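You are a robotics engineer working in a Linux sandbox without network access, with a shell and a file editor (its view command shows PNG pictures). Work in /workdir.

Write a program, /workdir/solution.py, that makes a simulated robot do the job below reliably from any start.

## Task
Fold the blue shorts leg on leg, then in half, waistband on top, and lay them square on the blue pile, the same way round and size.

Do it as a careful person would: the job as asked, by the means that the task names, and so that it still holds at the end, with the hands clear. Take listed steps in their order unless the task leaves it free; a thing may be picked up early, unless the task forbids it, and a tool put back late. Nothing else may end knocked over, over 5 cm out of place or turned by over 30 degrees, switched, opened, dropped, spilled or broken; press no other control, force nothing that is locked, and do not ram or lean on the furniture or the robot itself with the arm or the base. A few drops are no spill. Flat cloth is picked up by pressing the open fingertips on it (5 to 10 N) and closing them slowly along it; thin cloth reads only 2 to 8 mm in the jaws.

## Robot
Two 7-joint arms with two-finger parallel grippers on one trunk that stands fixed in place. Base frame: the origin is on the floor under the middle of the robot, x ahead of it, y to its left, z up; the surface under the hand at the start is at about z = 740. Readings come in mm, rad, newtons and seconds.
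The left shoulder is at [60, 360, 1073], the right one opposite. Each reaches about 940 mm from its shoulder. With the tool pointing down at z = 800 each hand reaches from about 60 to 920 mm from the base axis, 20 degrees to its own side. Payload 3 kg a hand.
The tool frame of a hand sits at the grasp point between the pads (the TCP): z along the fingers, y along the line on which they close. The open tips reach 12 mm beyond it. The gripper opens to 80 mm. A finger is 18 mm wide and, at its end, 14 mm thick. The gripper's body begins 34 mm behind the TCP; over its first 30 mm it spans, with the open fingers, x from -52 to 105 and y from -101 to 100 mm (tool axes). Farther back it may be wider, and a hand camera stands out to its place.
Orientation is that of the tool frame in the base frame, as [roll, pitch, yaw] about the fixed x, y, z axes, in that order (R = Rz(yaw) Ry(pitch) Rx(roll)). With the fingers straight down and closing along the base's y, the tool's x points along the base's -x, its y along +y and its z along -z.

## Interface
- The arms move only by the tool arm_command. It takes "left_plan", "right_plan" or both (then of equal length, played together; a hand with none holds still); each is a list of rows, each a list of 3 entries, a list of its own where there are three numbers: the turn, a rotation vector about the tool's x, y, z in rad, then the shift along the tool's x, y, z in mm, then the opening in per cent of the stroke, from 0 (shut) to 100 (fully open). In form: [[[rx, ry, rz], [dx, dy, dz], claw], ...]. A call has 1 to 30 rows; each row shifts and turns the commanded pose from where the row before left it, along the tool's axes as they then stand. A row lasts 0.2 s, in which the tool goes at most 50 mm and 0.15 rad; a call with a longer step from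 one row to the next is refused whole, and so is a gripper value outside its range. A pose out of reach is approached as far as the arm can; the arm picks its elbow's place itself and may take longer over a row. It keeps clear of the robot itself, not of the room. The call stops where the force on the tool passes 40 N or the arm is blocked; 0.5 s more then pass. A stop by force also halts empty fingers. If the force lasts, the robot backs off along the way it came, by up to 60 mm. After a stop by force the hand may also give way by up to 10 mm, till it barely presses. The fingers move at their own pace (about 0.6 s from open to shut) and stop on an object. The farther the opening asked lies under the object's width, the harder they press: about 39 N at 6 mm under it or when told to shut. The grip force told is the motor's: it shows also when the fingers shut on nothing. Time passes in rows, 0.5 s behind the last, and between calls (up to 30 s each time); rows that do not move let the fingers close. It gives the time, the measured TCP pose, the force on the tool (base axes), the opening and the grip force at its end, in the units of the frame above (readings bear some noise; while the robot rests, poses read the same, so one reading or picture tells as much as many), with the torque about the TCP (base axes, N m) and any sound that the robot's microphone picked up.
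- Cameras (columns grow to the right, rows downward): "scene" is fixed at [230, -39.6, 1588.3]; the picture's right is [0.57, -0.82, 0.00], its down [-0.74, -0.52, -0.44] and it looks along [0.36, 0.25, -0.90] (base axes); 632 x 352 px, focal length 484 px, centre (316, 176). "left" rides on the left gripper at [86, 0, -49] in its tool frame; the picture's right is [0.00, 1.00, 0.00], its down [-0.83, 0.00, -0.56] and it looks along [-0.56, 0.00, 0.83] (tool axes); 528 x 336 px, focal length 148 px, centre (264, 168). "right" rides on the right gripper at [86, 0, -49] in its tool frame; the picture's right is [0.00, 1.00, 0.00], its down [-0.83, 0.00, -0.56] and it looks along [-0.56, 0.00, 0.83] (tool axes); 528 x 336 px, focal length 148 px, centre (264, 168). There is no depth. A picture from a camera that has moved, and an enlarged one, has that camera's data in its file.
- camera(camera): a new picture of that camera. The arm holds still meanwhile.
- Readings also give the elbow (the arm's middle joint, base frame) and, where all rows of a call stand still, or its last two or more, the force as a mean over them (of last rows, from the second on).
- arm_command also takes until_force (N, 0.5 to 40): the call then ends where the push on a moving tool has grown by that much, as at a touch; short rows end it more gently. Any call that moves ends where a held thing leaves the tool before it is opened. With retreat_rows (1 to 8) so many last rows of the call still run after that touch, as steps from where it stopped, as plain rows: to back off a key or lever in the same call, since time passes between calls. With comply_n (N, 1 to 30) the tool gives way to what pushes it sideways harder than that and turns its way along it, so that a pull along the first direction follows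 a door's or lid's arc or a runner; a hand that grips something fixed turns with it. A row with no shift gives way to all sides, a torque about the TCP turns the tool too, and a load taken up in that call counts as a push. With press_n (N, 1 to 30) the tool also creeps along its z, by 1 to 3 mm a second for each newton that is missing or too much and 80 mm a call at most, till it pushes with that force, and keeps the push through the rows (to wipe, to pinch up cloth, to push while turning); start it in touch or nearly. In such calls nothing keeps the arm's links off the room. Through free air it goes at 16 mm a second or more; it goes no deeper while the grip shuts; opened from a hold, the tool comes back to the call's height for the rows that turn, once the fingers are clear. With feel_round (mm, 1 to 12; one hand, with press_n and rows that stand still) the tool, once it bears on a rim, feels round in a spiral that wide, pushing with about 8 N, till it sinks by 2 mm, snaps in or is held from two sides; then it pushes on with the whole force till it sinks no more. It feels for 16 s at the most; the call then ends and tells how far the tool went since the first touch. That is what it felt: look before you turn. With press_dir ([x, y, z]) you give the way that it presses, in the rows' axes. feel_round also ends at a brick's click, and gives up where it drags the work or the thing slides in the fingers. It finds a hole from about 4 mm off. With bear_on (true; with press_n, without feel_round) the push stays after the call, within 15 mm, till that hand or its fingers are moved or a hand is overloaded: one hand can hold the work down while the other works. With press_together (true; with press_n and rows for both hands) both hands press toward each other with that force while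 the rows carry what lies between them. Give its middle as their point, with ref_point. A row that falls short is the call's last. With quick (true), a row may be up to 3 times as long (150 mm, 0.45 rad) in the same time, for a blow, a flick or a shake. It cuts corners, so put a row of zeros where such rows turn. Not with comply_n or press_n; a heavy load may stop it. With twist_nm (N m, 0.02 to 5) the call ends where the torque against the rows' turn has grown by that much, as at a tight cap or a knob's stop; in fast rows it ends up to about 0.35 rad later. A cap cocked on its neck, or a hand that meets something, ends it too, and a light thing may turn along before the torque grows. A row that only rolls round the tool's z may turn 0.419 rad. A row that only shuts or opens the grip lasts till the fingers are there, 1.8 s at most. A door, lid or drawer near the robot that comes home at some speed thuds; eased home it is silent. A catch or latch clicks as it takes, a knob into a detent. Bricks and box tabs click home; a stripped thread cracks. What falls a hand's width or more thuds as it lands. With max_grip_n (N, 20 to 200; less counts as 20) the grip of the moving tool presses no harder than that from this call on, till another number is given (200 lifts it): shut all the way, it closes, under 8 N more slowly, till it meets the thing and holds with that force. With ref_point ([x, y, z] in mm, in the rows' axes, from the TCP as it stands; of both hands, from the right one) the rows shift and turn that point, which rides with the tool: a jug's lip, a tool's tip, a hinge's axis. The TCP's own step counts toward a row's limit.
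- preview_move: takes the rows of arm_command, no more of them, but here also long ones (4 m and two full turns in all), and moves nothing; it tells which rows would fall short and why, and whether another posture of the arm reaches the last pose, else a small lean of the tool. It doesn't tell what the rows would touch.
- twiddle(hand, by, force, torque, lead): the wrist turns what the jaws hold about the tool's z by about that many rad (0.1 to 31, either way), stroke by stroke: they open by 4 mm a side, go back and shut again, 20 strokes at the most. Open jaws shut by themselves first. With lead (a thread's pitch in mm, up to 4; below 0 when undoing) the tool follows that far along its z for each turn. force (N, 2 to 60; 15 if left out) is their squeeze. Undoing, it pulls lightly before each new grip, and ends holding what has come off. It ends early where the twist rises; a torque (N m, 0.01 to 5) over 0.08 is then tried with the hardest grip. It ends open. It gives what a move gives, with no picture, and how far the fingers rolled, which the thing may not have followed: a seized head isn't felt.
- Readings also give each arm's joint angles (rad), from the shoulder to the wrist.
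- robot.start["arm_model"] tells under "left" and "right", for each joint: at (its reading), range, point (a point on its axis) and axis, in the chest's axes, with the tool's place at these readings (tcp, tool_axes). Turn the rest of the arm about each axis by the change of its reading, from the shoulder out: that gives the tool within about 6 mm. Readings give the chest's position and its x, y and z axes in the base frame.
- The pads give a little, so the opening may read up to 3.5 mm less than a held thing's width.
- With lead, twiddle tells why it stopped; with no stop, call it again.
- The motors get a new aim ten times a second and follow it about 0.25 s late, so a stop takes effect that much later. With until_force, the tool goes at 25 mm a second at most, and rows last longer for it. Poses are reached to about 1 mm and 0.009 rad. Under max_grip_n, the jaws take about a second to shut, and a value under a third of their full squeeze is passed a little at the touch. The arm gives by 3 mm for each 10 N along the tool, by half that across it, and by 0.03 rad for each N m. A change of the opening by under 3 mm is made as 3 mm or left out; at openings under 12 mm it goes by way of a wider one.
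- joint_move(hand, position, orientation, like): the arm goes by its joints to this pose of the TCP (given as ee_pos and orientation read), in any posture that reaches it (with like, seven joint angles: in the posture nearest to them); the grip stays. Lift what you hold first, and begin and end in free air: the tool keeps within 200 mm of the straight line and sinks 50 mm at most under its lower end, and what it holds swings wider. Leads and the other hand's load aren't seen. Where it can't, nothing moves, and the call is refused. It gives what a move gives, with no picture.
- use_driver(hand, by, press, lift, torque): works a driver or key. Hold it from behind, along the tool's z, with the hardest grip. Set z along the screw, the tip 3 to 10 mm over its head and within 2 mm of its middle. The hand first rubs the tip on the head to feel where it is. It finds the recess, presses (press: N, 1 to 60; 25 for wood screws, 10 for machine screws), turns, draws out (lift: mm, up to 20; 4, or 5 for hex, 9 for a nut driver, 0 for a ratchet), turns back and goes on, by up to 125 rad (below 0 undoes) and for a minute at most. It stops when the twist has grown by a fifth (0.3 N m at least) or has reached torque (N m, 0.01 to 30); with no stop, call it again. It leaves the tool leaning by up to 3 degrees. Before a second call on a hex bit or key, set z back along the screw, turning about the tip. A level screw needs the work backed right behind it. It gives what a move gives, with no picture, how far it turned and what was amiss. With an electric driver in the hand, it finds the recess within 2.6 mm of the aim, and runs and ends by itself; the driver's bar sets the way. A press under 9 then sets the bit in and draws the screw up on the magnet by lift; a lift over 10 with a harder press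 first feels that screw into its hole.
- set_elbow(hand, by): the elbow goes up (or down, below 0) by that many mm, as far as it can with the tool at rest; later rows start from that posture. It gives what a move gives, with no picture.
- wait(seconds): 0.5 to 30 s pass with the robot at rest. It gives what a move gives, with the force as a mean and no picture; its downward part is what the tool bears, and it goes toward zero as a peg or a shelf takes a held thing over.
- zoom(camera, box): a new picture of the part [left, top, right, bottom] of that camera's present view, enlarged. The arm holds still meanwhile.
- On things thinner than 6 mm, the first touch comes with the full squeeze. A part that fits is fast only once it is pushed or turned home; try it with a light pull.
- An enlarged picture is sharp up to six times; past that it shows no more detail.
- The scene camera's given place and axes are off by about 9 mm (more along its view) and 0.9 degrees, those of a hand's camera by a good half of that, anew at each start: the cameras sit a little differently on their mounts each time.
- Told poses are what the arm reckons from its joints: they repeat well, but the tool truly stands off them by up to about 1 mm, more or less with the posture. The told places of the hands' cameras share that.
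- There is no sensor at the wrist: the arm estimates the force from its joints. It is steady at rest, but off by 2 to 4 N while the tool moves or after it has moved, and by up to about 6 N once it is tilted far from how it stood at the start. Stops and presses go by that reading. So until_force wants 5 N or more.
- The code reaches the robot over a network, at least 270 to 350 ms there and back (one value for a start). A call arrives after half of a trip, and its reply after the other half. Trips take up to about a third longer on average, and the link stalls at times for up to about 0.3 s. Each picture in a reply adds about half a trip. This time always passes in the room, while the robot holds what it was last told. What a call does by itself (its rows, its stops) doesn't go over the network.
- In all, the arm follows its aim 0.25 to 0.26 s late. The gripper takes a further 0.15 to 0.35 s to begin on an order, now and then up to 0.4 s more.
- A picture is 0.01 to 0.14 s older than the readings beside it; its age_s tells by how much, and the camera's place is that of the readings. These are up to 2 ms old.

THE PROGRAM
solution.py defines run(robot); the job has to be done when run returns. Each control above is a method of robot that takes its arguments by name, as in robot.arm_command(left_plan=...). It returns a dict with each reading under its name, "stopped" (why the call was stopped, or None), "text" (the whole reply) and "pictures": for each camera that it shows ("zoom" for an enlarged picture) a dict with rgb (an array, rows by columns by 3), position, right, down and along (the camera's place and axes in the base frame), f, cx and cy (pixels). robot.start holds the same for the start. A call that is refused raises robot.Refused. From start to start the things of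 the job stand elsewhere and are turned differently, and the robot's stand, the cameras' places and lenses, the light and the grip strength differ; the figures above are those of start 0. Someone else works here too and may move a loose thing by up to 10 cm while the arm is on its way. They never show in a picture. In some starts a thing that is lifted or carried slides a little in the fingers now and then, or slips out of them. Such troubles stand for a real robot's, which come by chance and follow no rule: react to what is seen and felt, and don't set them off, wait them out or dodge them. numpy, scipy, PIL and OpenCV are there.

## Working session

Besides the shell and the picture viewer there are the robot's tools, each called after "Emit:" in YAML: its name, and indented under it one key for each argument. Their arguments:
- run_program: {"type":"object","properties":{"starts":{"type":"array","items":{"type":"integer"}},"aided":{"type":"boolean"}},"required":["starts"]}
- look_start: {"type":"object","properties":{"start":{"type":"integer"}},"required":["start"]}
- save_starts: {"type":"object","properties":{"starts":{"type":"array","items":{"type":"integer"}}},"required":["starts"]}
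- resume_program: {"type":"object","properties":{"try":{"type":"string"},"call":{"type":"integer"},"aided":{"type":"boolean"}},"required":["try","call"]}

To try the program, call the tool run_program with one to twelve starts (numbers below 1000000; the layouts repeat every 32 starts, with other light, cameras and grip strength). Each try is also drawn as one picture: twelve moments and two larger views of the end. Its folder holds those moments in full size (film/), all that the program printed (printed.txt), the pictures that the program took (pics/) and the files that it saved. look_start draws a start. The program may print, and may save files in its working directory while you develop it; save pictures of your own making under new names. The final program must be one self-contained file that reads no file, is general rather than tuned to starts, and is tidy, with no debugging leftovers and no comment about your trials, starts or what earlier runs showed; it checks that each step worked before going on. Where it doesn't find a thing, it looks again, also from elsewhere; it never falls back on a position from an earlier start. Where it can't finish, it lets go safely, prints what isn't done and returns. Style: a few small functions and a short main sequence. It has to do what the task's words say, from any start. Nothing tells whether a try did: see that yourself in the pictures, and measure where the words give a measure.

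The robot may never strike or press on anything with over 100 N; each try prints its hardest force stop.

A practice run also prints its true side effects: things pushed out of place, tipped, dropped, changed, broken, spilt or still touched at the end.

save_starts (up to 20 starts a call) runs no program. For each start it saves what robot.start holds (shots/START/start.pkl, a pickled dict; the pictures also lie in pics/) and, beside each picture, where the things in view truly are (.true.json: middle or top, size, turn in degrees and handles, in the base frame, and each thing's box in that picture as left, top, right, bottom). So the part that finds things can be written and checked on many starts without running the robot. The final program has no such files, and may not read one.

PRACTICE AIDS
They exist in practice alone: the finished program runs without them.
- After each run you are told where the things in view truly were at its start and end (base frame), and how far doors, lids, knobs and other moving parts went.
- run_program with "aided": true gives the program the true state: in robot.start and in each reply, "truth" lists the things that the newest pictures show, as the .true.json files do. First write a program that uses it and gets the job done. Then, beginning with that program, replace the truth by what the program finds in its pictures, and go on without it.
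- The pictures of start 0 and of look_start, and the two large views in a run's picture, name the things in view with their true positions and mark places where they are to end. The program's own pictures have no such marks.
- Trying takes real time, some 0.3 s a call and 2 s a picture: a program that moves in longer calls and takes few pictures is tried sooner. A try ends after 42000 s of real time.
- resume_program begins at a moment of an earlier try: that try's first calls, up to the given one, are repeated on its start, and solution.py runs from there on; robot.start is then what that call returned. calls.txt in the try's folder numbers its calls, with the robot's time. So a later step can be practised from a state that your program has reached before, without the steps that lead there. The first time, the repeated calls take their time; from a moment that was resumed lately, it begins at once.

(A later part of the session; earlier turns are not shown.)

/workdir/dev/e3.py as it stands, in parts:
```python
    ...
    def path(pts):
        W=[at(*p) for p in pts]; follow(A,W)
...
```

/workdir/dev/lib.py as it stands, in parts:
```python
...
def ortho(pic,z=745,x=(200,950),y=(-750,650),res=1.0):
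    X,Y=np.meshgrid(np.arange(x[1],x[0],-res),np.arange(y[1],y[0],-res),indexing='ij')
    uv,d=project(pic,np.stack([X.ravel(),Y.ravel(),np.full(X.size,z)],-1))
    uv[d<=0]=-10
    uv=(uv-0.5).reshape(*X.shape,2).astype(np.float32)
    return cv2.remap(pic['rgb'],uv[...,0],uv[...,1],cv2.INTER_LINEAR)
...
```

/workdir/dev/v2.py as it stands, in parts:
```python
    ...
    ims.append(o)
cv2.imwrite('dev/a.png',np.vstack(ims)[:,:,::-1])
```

```bash
cd /workdir; cat > dev/vm.py <<'EOF'
"""montage of one tagged picture over all starts of a run: vm.py RUNNO tag[,tag] [cols] [starts]"""
import sys,glob,cv2,numpy as np,os,re
run,tags=sys.argv[1],sys.argv[2].split(','); cols=int(sys.argv[3]) if len(sys.argv)>3 else 4
ds=sorted(glob.glob(f'runs/{run}_start*'),key=lambda d:int(d.split('start')[1]))
if len(sys.argv)>4: ds=[f'runs/{run}_start{s}' for s in sys.argv[4].split(',')]
W=1680//cols; H=int(W*0.62); ims=[]
for d in ds:
    for t in tags:
        for f in sorted(glob.glob(f'{d}/v[0-9][0-9]_{t}.png')) or [None]:
            im=cv2.resize(cv2.imread(f),(W,H),interpolation=cv2.INTER_AREA) if f else np.zeros((H,W,3),np.uint8)
            cv2.putText(im,d.split('start')[1]+' '+(os.path.basename(f)[4:-4] if f else t),(4,16),0,0.55,(0,0,255),2); ims.append(im)
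while len(ims)%cols: ims.append(np.zeros((H,W,3),np.uint8))
cv2.imwrite('dev/a.png',np.vstack([np.hstack(ims[i:i+cols]) for i in range(0,len(ims),cols)]))
EOF
ls runs/010_start0; cut -c1-190 runs/010_start0/log.txt; for s in 0 3 4 5 7 11 18 22 24 27 28 29; do echo "== $s"; grep -E "^(B|after [BC]|C |A |W |pinched|  SHORT)" runs/010_start$s/log.txt | sed -E 's/F\[[^]]*\]//g; s/t [0-9.]+ //' | grep -v "pressed" | cut -c1-150; done; python3 dev/vm.py 010 b_end
```

```text
calls.txt
film
film.png
log.txt
pics
printed.txt
solution.py
v01_b_end.pkl
v01_b_end.png
v02_c_low_l.pkl
v02_c_low_l.png
v03_c_low_r.pkl
v03_c_low_r.png
v04_c_apex.pkl
v04_c_apex.png
v05_c_end_l.pkl
v05_c_end_l.png
v06_c_end_r.pkl
v06_c_end_r.png
v07_c_done.pkl
v07_c_done.png
v08_A_l.pkl
v08_A_l.png
v09_A_r.pkl
v09_A_r.png
v10_A_s.pkl
v10_A_s.png
v11_W_l.pkl
v11_W_l.png
v12_W_r.pkl
v12_W_r.png
v13_W_s.pkl
v13_W_s.png
v14_hang.pkl
v14_hang.png
v15_hang_l.pkl
v15_hang_l.png
v16_laid.pkl
v16_laid.png
v17_d_done.pkl
v17_d_done.png
B slide 70 False
pressed t 6.9 | l [411, 369, 757] F[-0.5, 1.8, 1.5] w47.9 | r [409, -229, 757] F[0.2, 0.1, 1.1] w47.9 
slid t 8.7 | l [355, 378, 755] F[1.4, -0.3, 8.1] w47.9 | r [355, -218, 755] F[1.6, 0.7, 3.4] w47.9 
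after B [[295.0, 395.0, 744.0], [303.0, -240.0, 743.0], [781.0, -116.0, 745.0], [776.0, 279.0, 750.0]] 216.5
C 0 20 spare 77.1 22.5
low t 22.0 | l [751, 263, 766] F[-2.8, 1.2, 2.9] w40.0 | r [330, 364, 766] F[-1.4, -0.6, 0.4] w40.0 
pinched t 27.1 | l [757, 244, 757] F[-2.9, 2.4, 9.8] w7.6 | r [345, 354, 757] F[-2.0, 1.5, 11.9] w3.6 
sh,rh 48.7 281.6
apex t 31.5 | l [757, 66, 919] F[-3.7, 1.0, 2.8] w6.5 | r [347, 52, 1030] F[2.1, -1.7, 1.0] w3.6 
  SHORT right 5.7 clock: 31.5 left_ee_pos: [756.7, 66.4, 919.0] left_orientation: [3.136, -0.437, 0.007] left_wrist_force: [-3.7, 1.0, 2.8] left_ft_torque: [0.0, -0.04, -0.04] left_grip_widt
  SHORT left 4.4 clock: 31.5 left_ee_pos: [756.7, 66.4, 919.0] left_orientation: [3.136, -0.437, 0.007] left_wrist_force: [-3.7, 1.0, 2.8] left_ft_torque: [0.0, -0.04, -0.04] left_grip_width
end t 35.8 | l [758, -90, 768] F[-3.3, 1.8, 3.9] w6.5 | r [350, -208, 770] F[2.9, 1.5, 3.5] w3.6 
released t 41.7 | l [738, -121, 860] F[0.1, 0.5, 3.7] w39.6 | r [352, -259, 861] F[-0.2, 0.0, 2.2] w40.3 
stroke t 50.1 | l [629, 140, 953] F[-0.2, -0.1, 1.1] w79.6 | r [552, -239, 812] F[-1.1, -0.2, 0.5] w48.6 
after C [[327.0, -239.0, 782.0], [305.0, -244.0, 742.0], [776.0, -109.0, 743.0], [773.0, -109.0, 762.0]] 782.0 792.5
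A 60 10 5
A pressed t 60.4 | l [550, 74, 754] F[-2.6, 1.7, 8.1] w47.5 | r [552, -194, 756] F[-0.7, -0.2, 8.2] w47.9 
   torque [-0.14, -0.41, 0.1] [0.15, 0.28, 0.05]
A pinched t 65.5 | l [550, 74, 754] F[-0.6, -0.2, 8.3] w0.0 | r [552, -193, 756] F[-1.8, 0.1, 8.5] w4.0 
  SHORT left 4.4 clock: 67.1 left_ee_pos: [548.5, 74.6, 799.8] left_orientation: [-3.138, -0.004, 1.576] left_wrist_force: [-1.4, 2.5, 2.7] left_ft_torque: [-0.19, -0.22, 0.01] left_grip_wid
A lifted t 67.1 | l [548, 75, 800] F[-1.4, 2.5, 2.7] w0.0 | r [551, -194, 802] F[-0.3, 0.5, 1.9] w4.0 
W 60 10 0
W pressed t 80.8 | l [740, 56, 759] F[0.3, 0.9, 9.1] w47.9 | r [742, -87, 758] F[-1.0, -3.0, 8.2] w47.9 
   torque [0.27, 0.27, 0.1] [0.23, 0.26, 0.1]
W pinched t 84.8 | l [722, 55, 759] F[3.0, 0.8, 9.9] w4.0 | r [724, -87, 759] F[1.6, 2.0, 10.6] w8.3 
  SHORT left 6.4 clock: 86.3 left_ee_pos: [720.0, 55.3, 802.9] left_orientation: [-3.141, 0.242, 1.579] left_wrist_force: [-0.1, 0.7, 0.7] left_ft_torque: [-0.08, -0.01, -0.02] left_grip_wid
  SHORT right 6.4 clock: 86.3 left_ee_pos: [720.0, 55.3, 802.9] left_orientation: [-3.141, 0.242, 1.579] left_wrist_force: [-0.1, 0.7, 0.7] left_ft_torque: [-0.08, -0.01, -0.02] left_grip_wi
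W lifted t 86.3 | l [720, 55, 803] F[-0.1, 0.7, 0.7] w4.0 | r [722, -87, 803] F[-0.4, 0.7, 1.0] w7.6 
1580.8
hang t 93.2 | l [629, 55, 1230] F[-2.4, -0.6, -0.4] w3.6 | r [629, -85, 1228] F[-2.4, 1.5, -1.0] w7.6 
laid t 101.7 | l [651, 54, 788] F[-0.8, -0.3, 2.6] w3.6 | r [652, -87, 789] F[-0.1, -0.6, 1.9] w7.2 
after D [[653.0, -179.0, 743.0], [673.0, -154.0, 743.0], [674.0, -99.0, 743.0], [681.0, -107.0, 763.0]] 788.0 1998.2
== 0
B slide 70 False
after B [[295.0, 395.0, 744.0], [303.0, -240.0, 743.0], [781.0, -116.0, 745.0], [776.0, 279.0, 750.0]] 216.5
C 0 20 spare 77.1 22.5
pinched | l [757, 244, 757]  w7.6 | r [345, 354, 757]  w3.6 
  SHORT righclock: 31.5 left_ee_pos: [756.7, 66.4, 919.0] left_orientation: [3.136, -0.437, 0.007] left_wrist_force: [-3.7, 1.0, 2.8] left_ft_torque: 
  SHORT lefclock: 31.5 left_ee_pos: [756.7, 66.4, 919.0] left_orientation: [3.136, -0.437, 0.007] left_wrist_force: [-3.7, 1.0, 2.8] left_ft_torque: [
after C [[327.0, -239.0, 782.0], [305.0, -244.0, 742.0], [776.0, -109.0, 743.0], [773.0, -109.0, 762.0]] 782.0 792.5
A 60 10 5
A pinched | l [550, 74, 754]  w0.0 | r [552, -193, 756]  w4.0 
  SHORT lefclock: 67.1 left_ee_pos: [548.5, 74.6, 799.8] left_orientation: [-3.138, -0.004, 1.576] left_wrist_force: [-1.4, 2.5, 2.7] left_ft_torque: 
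A lifted | l [548, 75, 800]  w0.0 | r [551, -194, 802]  w4.0 
W 60 10 0
W pinched | l [722, 55, 759]  w4.0 | r [724, -87, 759]  w8.3 
  SHORT lefclock: 86.3 left_ee_pos: [720.0, 55.3, 802.9] left_orientation: [-3.141, 0.242, 1.579] left_wrist_force: [-0.1, 0.7, 0.7] left_ft_torque: [
  SHORT righclock: 86.3 left_ee_pos: [720.0, 55.3, 802.9] left_orientation: [-3.141, 0.242, 1.579] left_wrist_force: [-0.1, 0.7, 0.7] left_ft_torque: 
W lifted | l [720, 55, 803]  w4.0 | r [722, -87, 803]  w7.6 
== 3
B pinch 70 False
pinched | l [412, 339, 755]  w5.8 | r [410, -199, 754]  w5.8 
after B [[288.0, 399.0, 744.0], [290.0, -240.0, 744.0], [762.0, -117.0, 745.0], [761.0, 274.0, 750.0]] 393.4
C -25 20 spare 77.1 30.6
pinched | l [750, 242, 756]  w4.2 | r [338, 355, 757]  w3.4 
  SHORT righclock: 36.3 left_ee_pos: [747.0, 154.5, 899.7] left_orientation: [3.141, -0.396, -0.002] left_wrist_force: [-0.5, -1.3, 0.5] left_ft_torqu
  SHORT lefclock: 36.3 left_ee_pos: [747.0, 154.5, 899.7] left_orientation: [3.141, -0.396, -0.002] left_wrist_force: [-0.5, -1.3, 0.5] left_ft_torque
  SHORT lefclock: 48.5 left_ee_pos: [736.5, -127.6, 817.0] left_orientation: [-3.138, -0.529, -0.005] left_wrist_force: [0.0, -0.9, 0.2] left_ft_torqu
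  SHORT righclock: 48.5 left_ee_pos: [736.5, -127.6, 817.0] left_orientation: [-3.138, -0.529, -0.005] left_wrist_force: [0.0, -0.9, 0.2] left_ft_torq
after C [[300.0, -287.0, 752.0], [290.0, -251.0, 742.0], [756.0, -116.0, 743.0], [753.0, -125.0, 757.0]] 765.0 1100.0
A 100 10 5
A pinched | l [538, 74, 752]  w0.0 | r [540, -193, 756]  w7.8 
A lifted | l [540, 75, 799]  w0.0 | r [539, -194, 804]  w7.5 
W 100 10 0
W pinched | l [682, 53, 754]  w0.0 | r [679, -89, 758]  w8.5 
  SHORT lefclock: 105.5 left_ee_pos: [678.9, 53.2, 797.8] left_orientation: [-3.136, 0.241, 1.571] left_wrist_force: [-0.6, -0.1, -1.1] left_ft_torque
  SHORT righclock: 105.5 left_ee_pos: [678.9, 53.2, 797.8] left_orientation: [-3.136, 0.241, 1.571] left_wrist_force: [-0.6, -0.1, -1.1] left_ft_torqu
W lifted | l [679, 53, 798]  w0.0 | r [677, -90, 802]  w8.2 
== 4
B slide 150 False
after B [[286.0, 396.0, 744.0], [288.0, -236.0, 744.0], [767.0, -118.0, 745.0], [766.0, 277.0, 749.0]] 218.2
C 0 30 spare 77.3 32.5
pinched | l [747, 244, 758]  w9.0 | r [336, 356, 757]  w3.8 
  SHORT righclock: 33.5 left_ee_pos: [746.0, 63.5, 916.9] left_orientation: [-3.135, -0.516, -0.004] left_wrist_force: [-2.8, 0.7, 0.7] left_ft_torque
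  SHORT lefclock: 33.5 left_ee_pos: [746.0, 63.5, 916.9] left_orientation: [-3.135, -0.516, -0.004] left_wrist_force: [-2.8, 0.7, 0.7] left_ft_torque:
after C [[313.0, -240.0, 779.0], [294.0, -242.0, 742.0], [766.0, -107.0, 743.0], [762.0, -114.0, 761.0]] 779.0 839.9
A 60 18 5
A pinched | l [540, 73, 754]  w33.9 | r [538, -194, 757]  w33.0 stopped in row 4 (right hand): the held thing left the tool; the commanded pose is now
A lifted | l [541, 73, 804]  w0.0 | r [538, -195, 805]  w0.0 
W 60 18 0
W pinched | l [712, 53, 757]  w10.9 | r [713, -86, 759]  w11.5 
  SHORT lefclock: 94.5 left_ee_pos: [708.4, 53.6, 795.5] left_orientation: [-3.131, 0.239, 1.567] left_wrist_force: [-0.1, 1.2, 0.4] left_ft_torque: [
  SHORT righclock: 94.5 left_ee_pos: [708.4, 53.6, 795.5] left_orientation: [-3.131, 0.239, 1.567] left_wrist_force: [-0.1, 1.2, 0.4] left_ft_torque: 
W lifted | l [708, 54, 796]  w10.2 | r [709, -87, 797]  w11.2 
== 5
B pinch 150 False
pinched | l [491, 334, 755]  w6.7 | r [491, -194, 755]  w6.7 
after B [[292.0, 404.0, 744.0], [295.0, -243.0, 743.0], [760.0, -119.0, 745.0], [760.0, 276.0, 749.0]] 369.6
C -25 30 spare 74.7 27.6
pinched | l [757, 243, 758]  w4.4 | r [342, 356, 757]  w4.8 
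  SHORT righclock: 36.9 left_ee_pos: [750.0, 63.8, 915.4] left_orientation: [-3.142, -0.517, -0.007] left_wrist_force: [-0.2, 4.5, -3.3] left_ft_torqu
  SHORT lefclock: 36.9 left_ee_pos: [750.0, 63.8, 915.4] left_orientation: [-3.142, -0.517, -0.007] left_wrist_force: [-0.2, 4.5, -3.3] left_ft_torque
  SHORT lefclock: 47.1 left_ee_pos: [740.8, -125.9, 815.8] left_orientation: [-3.138, -0.524, -0.009] left_wrist_force: [1.9, 1.0, -1.4] left_ft_torqu
  SHORT righclock: 47.1 left_ee_pos: [740.8, -125.9, 815.8] left_orientation: [-3.138, -0.524, -0.009] left_wrist_force: [1.9, 1.0, -1.4] left_ft_torq
after C [[341.0, -174.0, 759.0], [292.0, -238.0, 744.0], [761.0, -117.0, 744.0], [760.0, -117.0, 761.0]] 764.0 1017.1
A 100 18 5
A pinched | l [547, 74, 755]  w2.9 | r [543, -194, 756]  w9.0 
  SHORT lefclock: 74.0 left_ee_pos: [543.9, 74.1, 794.7] left_orientation: [-3.126, -0.016, 1.564] left_wrist_force: [0.0, 0.7, -1.6] left_ft_torque: 
  SHORT righclock: 74.0 left_ee_pos: [543.9, 74.1, 794.7] left_orientation: [-3.126, -0.016, 1.564] left_wrist_force: [0.0, 0.7, -1.6] left_ft_torque:
A lifted | l [544, 74, 795]  w2.5 | r [542, -196, 799]  w8.2 
W 100 18 0
W pinched | l [687, 51, 758]  w8.2 | r [686, -87, 758]  w9.0 
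  SHORT lefclock: 98.4 left_ee_pos: [682.2, 51.1, 796.0] left_orientation: [-3.131, 0.237, 1.569] left_wrist_force: [0.1, 0.2, -1.1] left_ft_torque: [
  SHORT righclock: 98.4 left_ee_pos: [682.2, 51.1, 796.0] left_orientation: [-3.131, 0.237, 1.569] left_wrist_force: [0.1, 0.2, -1.1] left_ft_torque: 
W lifted | l [682, 51, 796]  w7.6 | r [682, -88, 796]  w8.4 
== 7
B slide 230 False
  SHORT lefclock: 9.8 left_ee_pos: [512.4, 353.3, 818.9] left_orientation: [-3.14, 0.0, 1.573] left_wrist_force: [1.6, -1.1, -1.7] left_ft_torque: [0.
after B [[289.0, 390.0, 743.0], [296.0, -237.0, 744.0], [768.0, -119.0, 745.0], [766.0, 276.0, 749.0]] 221.6
C 0 20 spare 79.4 26.7
pinched | l [752, 242, 757]  w7.8 | r [340, 353, 756]  w3.8 
  SHORT righclock: 31.5 left_ee_pos: [750.4, 64.2, 918.1] left_orientation: [-3.136, -0.433, 0.005] left_wrist_force: [-2.0, 0.9, 0.5] left_ft_torque:
  SHORT lefclock: 31.5 left_ee_pos: [750.4, 64.2, 918.1] left_orientation: [-3.136, -0.433, 0.005] left_wrist_force: [-2.0, 0.9, 0.5] left_ft_torque: 
after C [[311.0, -234.0, 780.0], [295.0, -256.0, 742.0], [764.0, -108.0, 743.0], [753.0, -123.0, 756.0]] 780.0 884.1
A 60 28 5
A pinched | l [545, 73, 752]  w38.1 | r [546, -197, 756]  w40.4 stopped in row 2 (left hand): the force on the tool passed its limit at 44 N (the read
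A lifted | l [544, 73, 802]  w0.0 | r [545, -196, 805]  w0.0 
W 60 28 0
W pinched | l [722, 49, 757]  w11.4 | r [721, -87, 757]  w7.0 
  SHORT lefclock: 91.1 left_ee_pos: [715.2, 48.9, 788.1] left_orientation: [-3.129, 0.242, 1.574] left_wrist_force: [0.2, 1.2, -1.8] left_ft_torque: [
  SHORT righclock: 91.1 left_ee_pos: [715.2, 48.9, 788.1] left_orientation: [-3.129, 0.242, 1.574] left_wrist_force: [0.2, 1.2, -1.8] left_ft_torque: 
W lifted | l [715, 49, 788]  w10.3 | r [715, -86, 788]  w4.6 
== 11
B pinch 230 False
pinched | l [572, 312, 755]  w2.3 | r [571, -173, 755]  w2.5 
after B [[294.0, 384.0, 743.0], [304.0, -245.0, 742.0], [759.0, -123.0, 745.0], [754.0, 272.0, 749.0]] 339.7
C -25 20 spare 84.7 18.1
pinched | l [757, 238, 757]  w3.0 | r [343, 347, 757]  w4.8 
  SHORT righclock: 34.5 left_ee_pos: [756.0, 60.1, 917.2] left_orientation: [-3.138, -0.442, 0.009] left_wrist_force: [-0.2, 2.0, 3.0] left_ft_torque:
  SHORT lefclock: 34.5 left_ee_pos: [756.0, 60.1, 917.2] left_orientation: [-3.138, -0.442, 0.009] left_wrist_force: [-0.2, 2.0, 3.0] left_ft_torque: 
  SHORT lefclock: 44.4 left_ee_pos: [737.7, -131.4, 817.4] left_orientation: [-3.14, -0.524, 0.012] left_wrist_force: [0.1, 0.9, 0.1] left_ft_torque: 
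  SHORT righclock: 44.4 left_ee_pos: [737.7, -131.4, 817.4] left_orientation: [-3.14, -0.524, 0.012] left_wrist_force: [0.1, 0.9, 0.1] left_ft_torque:
after C [[318.0, -225.0, 779.0], [299.0, -259.0, 742.0], [762.0, -116.0, 743.0], [745.0, -132.0, 752.0]] 779.0 931.0
A 100 28 5
A pinched | l [552, 64, 753]  w68.6 | r [554, -202, 755]  w68.8 stopped in row 2 (right hand): the held thing left the tool; the commanded pose is now
A lifted | l [553, 65, 802]  w0.0 | r [553, -202, 804]  w0.0 
W 100 28 0
W pinched | l [694, 42, 755]  w6.8 | r [696, -92, 758]  w10.9 
  SHORT lefclock: 94.4 left_ee_pos: [687.7, 43.4, 787.1] left_orientation: [-3.131, 0.241, 1.574] left_wrist_force: [1.2, 2.4, -1.2] left_ft_torque: [
  SHORT righclock: 94.4 left_ee_pos: [687.7, 43.4, 787.1] left_orientation: [-3.131, 0.241, 1.574] left_wrist_force: [1.2, 2.4, -1.2] left_ft_torque: 
W lifted | l [688, 43, 787]  w6.1 | r [690, -92, 790]  w10.0 
== 18
B slide 70 True
after B [[339.0, 385.0, 743.0], [280.0, -248.0, 743.0], [766.0, -171.0, 745.0], [801.0, 222.0, 750.0]] 305.4
C 0 30 spare 73.2 2.0
pinched | l [783, 190, 758]  w8.0 | r [380, 339, 757]  w3.4 
  SHORT righclock: 38.4 left_ee_pos: [764.8, 11.2, 917.9] left_orientation: [-3.135, -0.524, -0.087] left_wrist_force: [-0.4, 1.3, -0.2] left_ft_torqu
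  SHORT lefclock: 38.4 left_ee_pos: [764.8, 11.2, 917.9] left_orientation: [-3.135, -0.524, -0.087] left_wrist_force: [-0.4, 1.3, -0.2] left_ft_torque
  SHORT lefclock: 48.9 left_ee_pos: [724.1, -175.6, 818.0] left_orientation: [3.138, -0.522, -0.091] left_wrist_force: [0.5, -0.1, 0.9] left_ft_torque
  SHORT righclock: 48.9 left_ee_pos: [724.1, -175.6, 818.0] left_orientation: [3.138, -0.522, -0.091] left_wrist_force: [0.5, -0.1, 0.9] left_ft_torqu
after C [[302.0, -236.0, 778.0], [281.0, -263.0, 742.0], [763.0, -159.0, 743.0], [752.0, -166.0, 763.0]] 778.0 995.5
A 60 10 16
A pinched | l [558, 30, 756]  w5.4 | r [535, -215, 756]  w3.7 
A lifted | l [557, 30, 802]  w1.9 | r [534, -216, 803]  w3.7 
W 90 8 3
W pinched | l [729, 3, 759]  w5.0 | r [717, -138, 759]  w2.9 
  SHORT lefclock: 99.2 left_ee_pos: [728.4, 4.1, 805.1] left_orientation: [-3.098, 0.248, 1.49] left_wrist_force: [0.1, -0.1, -0.7] left_ft_torque: [0
  SHORT righclock: 99.2 left_ee_pos: [728.4, 4.1, 805.1] left_orientation: [-3.098, 0.248, 1.49] left_wrist_force: [0.1, -0.1, -0.7] left_ft_torque: [
W lifted | l [728, 4, 805]  w1.8 | r [716, -138, 805]  w2.9 
== 22
B pinch 70 True
pinched | l [412, 339, 755]  w2.4 | r [410, -200, 755]  w5.2 
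after B [[288.0, 388.0, 742.0], [291.0, -237.0, 746.0], [763.0, -111.0, 745.0], [757.0, 282.0, 750.0]] 433.7
C -25 30 spare 82.8 29.8
pinched | l [748, 250, 758]  w4.5 | r [333, 352, 757]  w3.5 
  SHORT righclock: 40.7 left_ee_pos: [747.1, 68.7, 915.1] left_orientation: [-3.133, -0.515, 0.014] left_wrist_force: [-0.6, -0.1, -1.2] left_ft_torqu
  SHORT lefclock: 40.7 left_ee_pos: [747.1, 68.7, 915.1] left_orientation: [-3.133, -0.515, 0.014] left_wrist_force: [-0.6, -0.1, -1.2] left_ft_torque
  SHORT lefclock: 52.5 left_ee_pos: [731.3, -119.8, 816.5] left_orientation: [-3.136, -0.524, 0.019] left_wrist_force: [3.4, 0.2, -2.5] left_ft_torque
  SHORT righclock: 52.5 left_ee_pos: [731.3, -119.8, 816.5] left_orientation: [-3.136, -0.524, 0.019] left_wrist_force: [3.4, 0.2, -2.5] left_ft_torqu
after C [[300.0, -232.0, 778.0], [289.0, -246.0, 742.0], [757.0, -106.0, 744.0], [742.0, -120.0, 761.0]] 778.0 1113.5
A 100 10 16
A pinched | l [542, 64, 754]  w5.9 | r [546, -182, 757]  w6.3 
  SHORT lefclock: 82.0 left_ee_pos: [539.9, 64.3, 798.7] left_orientation: [-3.14, -0.007, 1.592] left_wrist_force: [0.9, -0.3, -0.6] left_ft_torque: 
  SHORT righclock: 82.0 left_ee_pos: [539.9, 64.3, 798.7] left_orientation: [-3.14, -0.007, 1.592] left_wrist_force: [0.9, -0.3, -0.6] left_ft_torque:
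A lifted | l [540, 64, 799]  w1.8 | r [545, -183, 802]  w5.2 
W 90 16 3
W pinched | l [716, 56, 756]  w2.4 | r [719, -82, 759]  w7.0 
  SHORT lefclock: 117.0 left_ee_pos: [712.8, 55.9, 796.8] left_orientation: [-3.089, 0.236, 1.599] left_wrist_force: [1.8, 1.1, -0.3] left_ft_torque: 
  SHORT righclock: 117.0 left_ee_pos: [712.8, 55.9, 796.8] left_orientation: [-3.089, 0.236, 1.599] left_wrist_force: [1.8, 1.1, -0.3] left_ft_torque:
W lifted | l [713, 56, 797]  w2.1 | r [716, -83, 798]  w3.1 
== 24
B slide 150 True
after B [[341.0, 387.0, 743.0], [289.0, -224.0, 742.0], [776.0, -153.0, 745.0], [811.0, 240.0, 749.0]] 310.9
C 0 20 spare 60.5 6.5
pinched | l [787, 209, 757]  w4.3 | r [385, 355, 757]  w3.5 
  SHORT righclock: 34.2 left_ee_pos: [769.4, 29.8, 916.8] left_orientation: [3.14, -0.438, -0.077] left_wrist_force: [0.8, 2.6, -1.8] left_ft_torque: 
  SHORT lefclock: 34.2 left_ee_pos: [769.4, 29.8, 916.8] left_orientation: [3.14, -0.438, -0.077] left_wrist_force: [0.8, 2.6, -1.8] left_ft_torque: [
after C [[314.0, -236.0, 772.0], [294.0, -232.0, 742.0], [777.0, -155.0, 743.0], [773.0, -153.0, 763.0]] 772.0 904.0
A 60 18 16
A pinched | l [566, 44, 756]  w27.3 | r [544, -201, 757]  w26.4 stopped in row 6 (right hand): the held thing left the tool; the commanded pose is now
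A lifted | l [565, 45, 804]  w0.0 | r [545, -200, 806]  w0.0 
W 90 8 6
W pinched | l [735, 20, 757]  w7.5 | r [724, -117, 758]  w9.0 
  SHORT lefclock: 102.4 left_ee_pos: [733.2, 21.8, 801.5] left_orientation: [-3.063, 0.241, 1.506] left_wrist_force: [0.1, -0.6, -0.3] left_ft_torque:
  SHORT righclock: 102.4 left_ee_pos: [733.2, 21.8, 801.5] left_orientation: [-3.063, 0.241, 1.506] left_wrist_force: [0.1, -0.6, -0.3] left_ft_torque
W lifted | l [733, 22, 802]  w6.7 | r [722, -118, 802]  w8.7 
== 27
B pinch 150 True
pinched | l [492, 333, 754]  w5.3 | r [491, -194, 754]  w4.1 
after B [[293.0, 409.0, 743.0], [299.0, -243.0, 743.0], [760.0, -111.0, 745.0], [756.0, 283.0, 750.0]] 443.0
C -25 20 spare 72.6 27.9
pinched | l [756, 250, 757]  w3.4 | r [342, 359, 757]  w3.6 
  SHORT righclock: 40.5 left_ee_pos: [754.4, 70.3, 915.4] left_orientation: [-3.136, -0.438, 0.003] left_wrist_force: [-0.9, 1.7, -1.3] left_ft_torque
  SHORT lefclock: 40.5 left_ee_pos: [754.4, 70.3, 915.4] left_orientation: [-3.136, -0.438, 0.003] left_wrist_force: [-0.9, 1.7, -1.3] left_ft_torque:
after C [[344.0, -187.0, 766.0], [297.0, -246.0, 743.0], [758.0, -104.0, 743.0], [748.0, -113.0, 764.0]] 767.0 1147.9
A 100 18 16
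A pinched | l [549, 67, 755]  w7.9 | r [549, -179, 756]  w7.9 
  SHORT lefclock: 82.2 left_ee_pos: [546.4, 67.8, 796.9] left_orientation: [-3.124, -0.005, 1.578] left_wrist_force: [0.9, -0.4, -2.6] left_ft_torque:
  SHORT righclock: 82.2 left_ee_pos: [546.4, 67.8, 796.9] left_orientation: [-3.124, -0.005, 1.578] left_wrist_force: [0.9, -0.4, -2.6] left_ft_torque
A lifted | l [546, 68, 797]  w7.7 | r [548, -180, 797]  w7.2 
W 90 16 6
W pinched | l [721, 58, 758]  w2.4 | r [723, -80, 758]  w7.9 
  SHORT lefclock: 111.2 left_ee_pos: [717.2, 57.5, 797.6] left_orientation: [-3.06, 0.248, 1.597] left_wrist_force: [3.0, 1.1, -0.3] left_ft_torque: [
  SHORT righclock: 111.2 left_ee_pos: [717.2, 57.5, 797.6] left_orientation: [-3.06, 0.248, 1.597] left_wrist_force: [3.0, 1.1, -0.3] left_ft_torque: 
W lifted | l [717, 58, 798]  w2.2 | r [718, -81, 797]  w3.6 
== 28
B slide 230 True
after B [[294.0, 404.0, 743.0], [285.0, -226.0, 742.0], [766.0, -116.0, 745.0], [767.0, 278.0, 749.0]] 330.5
C 0 30 spare 66.8 34.7
pinched | l [752, 245, 758]  w8.2 | r [343, 365, 757]  w3.6 
  SHORT righclock: 34.7 left_ee_pos: [747.6, 66.5, 917.6] left_orientation: [3.14, -0.522, -0.019] left_wrist_force: [-1.1, 0.3, 1.0] left_ft_torque: 
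  SHORT lefclock: 34.7 left_ee_pos: [747.6, 66.5, 917.6] left_orientation: [3.14, -0.522, -0.019] left_wrist_force: [-1.1, 0.3, 1.0] left_ft_torque: [
after C [[313.0, -215.0, 778.0], [286.0, -232.0, 742.0], [764.0, -106.0, 743.0], [755.0, -114.0, 761.0]] 778.0 939.5
A 60 28 16
A pinched | l [544, 67, 756]  w2.2 | r [538, -177, 756]  w7.3 
  SHORT lefclock: 74.2 left_ee_pos: [542.2, 68.8, 791.6] left_orientation: [-3.128, -0.005, 1.559] left_wrist_force: [0.2, -0.3, 0.2] left_ft_torque: 
  SHORT righclock: 74.2 left_ee_pos: [542.2, 68.8, 791.6] left_orientation: [-3.128, -0.005, 1.559] left_wrist_force: [0.2, -0.3, 0.2] left_ft_torque:
A lifted | l [542, 69, 792]  w2.1 | r [537, -178, 795]  w2.2 
W 90 8 9
W pinched | l [712, 56, 758]  w7.3 | r [710, -85, 758]  w8.2 
  SHORT lefclock: 99.6 left_ee_pos: [711.4, 56.8, 803.1] left_orientation: [-3.021, 0.242, 1.579] left_wrist_force: [-0.5, -0.7, -1.0] left_ft_torque:
  SHORT righclock: 99.6 left_ee_pos: [711.4, 56.8, 803.1] left_orientation: [-3.021, 0.242, 1.579] left_wrist_force: [-0.5, -0.7, -1.0] left_ft_torque
W lifted | l [711, 57, 803]  w6.3 | r [708, -87, 804]  w7.9 
== 29
B pinch 230 True
pinched | l [573, 312, 754]  w2.4 | r [570, -172, 755]  w3.2 
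after B [[303.0, 403.0, 742.0], [295.0, -237.0, 742.0], [760.0, -117.0, 746.0], [755.0, 277.0, 749.0]] 422.4
C -25 30 spare 70.6 24.6
pinched | l [764, 244, 756]  w2.0 | r [348, 358, 757]  w3.2 
  SHORT righclock: 41.6 left_ee_pos: [757.1, 64.8, 915.2] left_orientation: [3.142, -0.515, -0.009] left_wrist_force: [-0.6, -0.8, -1.7] left_ft_torqu
  SHORT lefclock: 41.6 left_ee_pos: [757.1, 64.8, 915.2] left_orientation: [3.142, -0.515, -0.009] left_wrist_force: [-0.6, -0.8, -1.7] left_ft_torque
after C [[337.0, -174.0, 763.0], [297.0, -237.0, 742.0], [763.0, -111.0, 744.0], [750.0, -112.0, 763.0]] 769.0 1206.3
A 100 28 16
A pinched | l [552, 63, 758]  w8.4 | r [550, -180, 756]  w8.0 stopped in row 16 (right hand): the force on the tool passed its limit at 52 N (the read
A lifted | l [551, 63, 805]  w8.4 | r [550, -180, 805]  w8.0 
W 90 16 9
W pinched | l [723, 54, 757]  w4.0 | r [722, -88, 758]  w7.6 
  SHORT lefclock: 110.5 left_ee_pos: [719.2, 54.1, 797.8] left_orientation: [-3.028, 0.244, 1.585] left_wrist_force: [-0.7, -1.8, 1.1] left_ft_torque:
  SHORT righclock: 110.5 left_ee_pos: [719.2, 54.1, 797.8] left_orientation: [-3.028, 0.244, 1.585] left_wrist_force: [-0.7, -1.8, 1.1] left_ft_torque
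W lifted | l [719, 54, 798]  w2.0 | r [719, -88, 798]  w3.6 
```

View /workdir/dev/a.png

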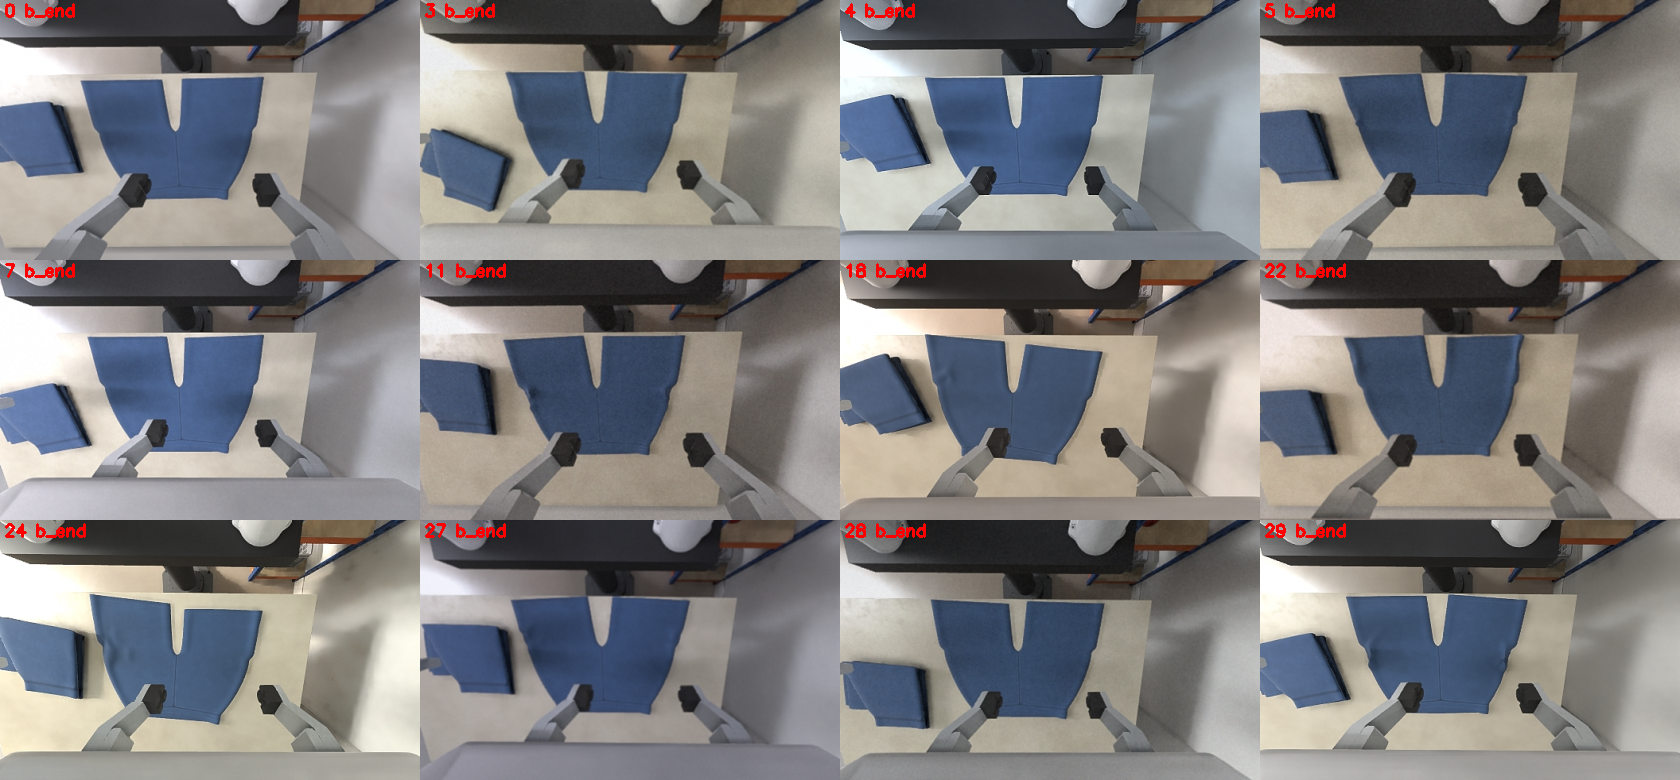

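```bash
cd /workdir; cat > dev/om.py <<'EOF'
"""ortho montage: om.py RUNNO tag x0,x1,y0,y1 [cols] [starts] [z]"""
import sys,glob,cv2,numpy as np,os,pickle
sys.path.insert(0,'dev'); from lib import ortho
run,tags=sys.argv[1],sys.argv[2].split(','); x0,x1,y0,y1=map(int,sys.argv[3].split(',')); cols=int(sys.argv[4])
ds=sorted(glob.glob(f'runs/{run}_start*'),key=lambda d:int(d.split('start')[1]))
if len(sys.argv)>5 and sys.argv[5]!='-': ds=[f'runs/{run}_start{s}' for s in sys.argv[5].split(',')]
z=float(sys.argv[6]) if len(sys.argv)>6 else 748
res=(y1-y0)/(1680//cols); ims=[]
for d in ds:
  for t in tags:
    for f in sorted(glob.glob(f'{d}/v[0-9][0-9]_{t}.pkl')):
        im=ortho(pickle.load(open(f,'rb')),z,(x0,x1),(y0,y1),res)[:,:,::-1].copy()
        im=np.clip(255*(im/255.)**0.8,0,255).astype(np.uint8)
        cv2.putText(im,d.split('start')[1]+' '+os.path.basename(f)[4:-4],(4,16),0,0.55,(0,0,255),2); ims.append(im)
while len(ims)%cols: ims.append(np.zeros_like(ims[0]))
cv2.imwrite('dev/a.png',np.vstack([np.hstack(ims[i:i+cols]) for i in range(0,len(ims),cols)]))
EOF
python3 dev/om.py 010 c_done 240,830,-330,130 6
```

```text
(no output)
```

View /workdir/dev/a.png

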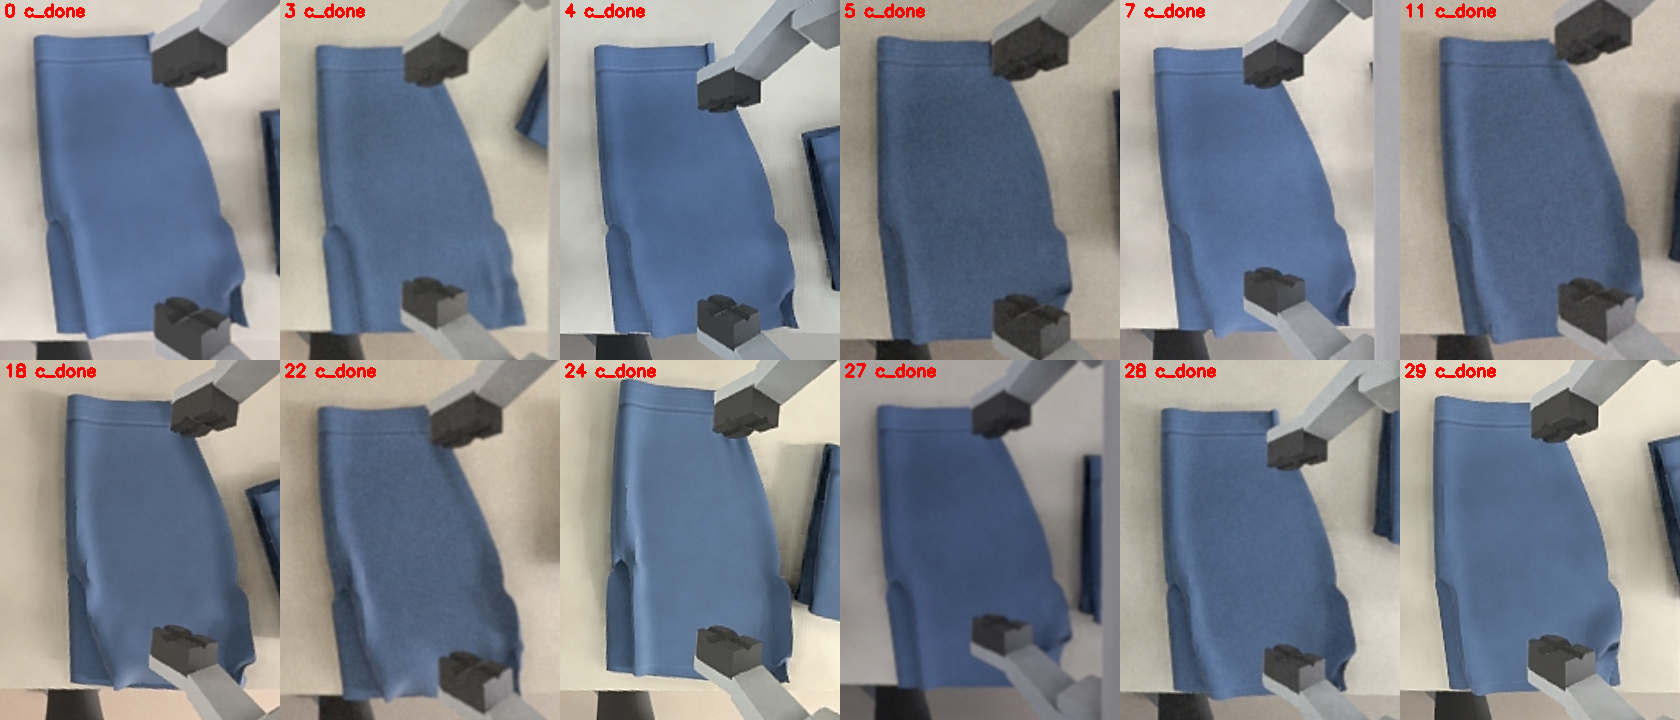

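```bash
cd /workdir; python3 dev/vm.py 010 hang; cp dev/a.png dev/b.png; python3 dev/om.py 010 d_done 340,780,-330,150 6
```

```text
(no output)
```

View /workdir/dev/b.png

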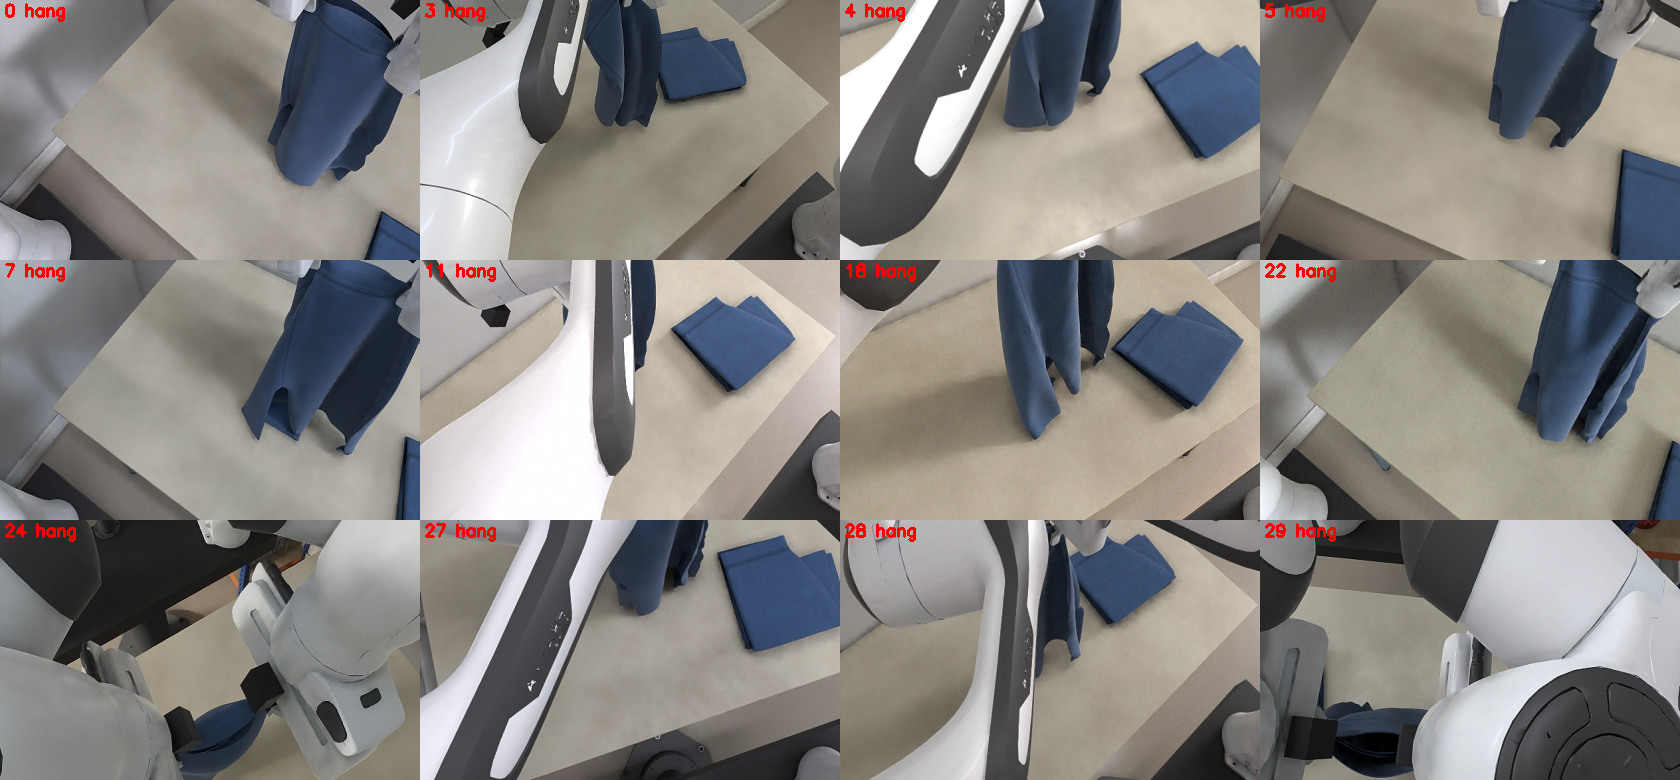

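View /workdir/dev/a.png

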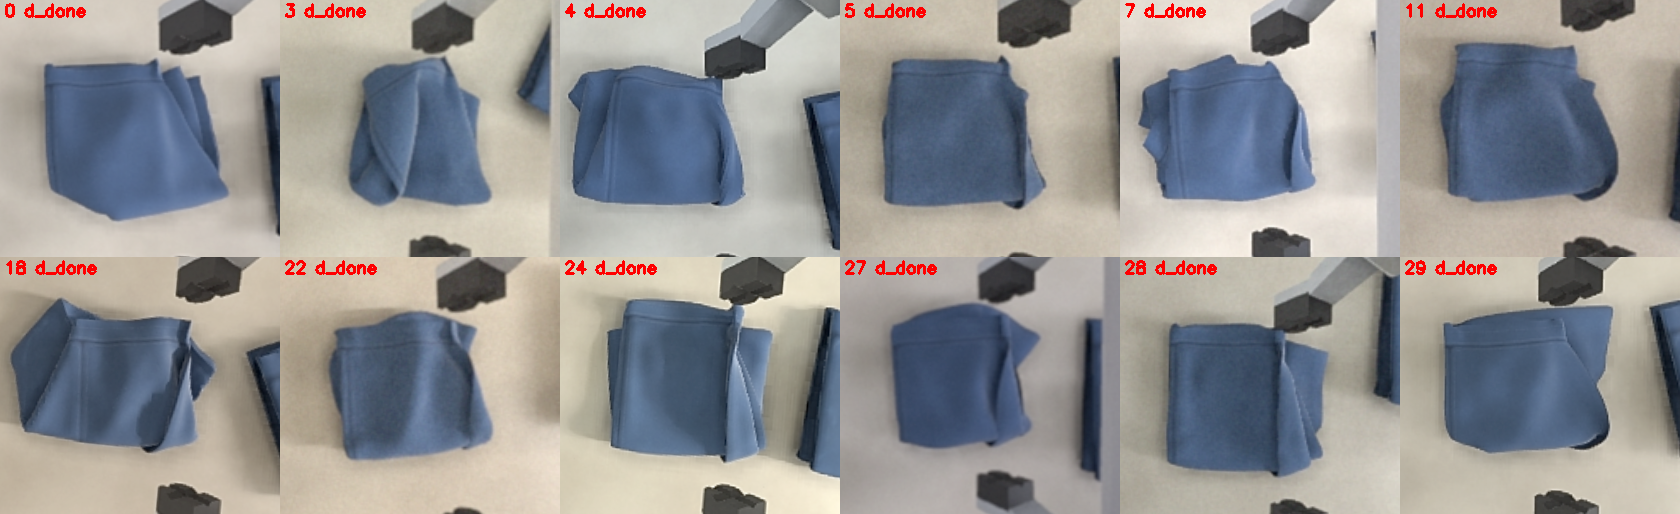

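```bash
cd /workdir; python3 dev/vm.py 010 A_l,A_r,A_s 3 5,22,27,29
```

```text
(no output)
```

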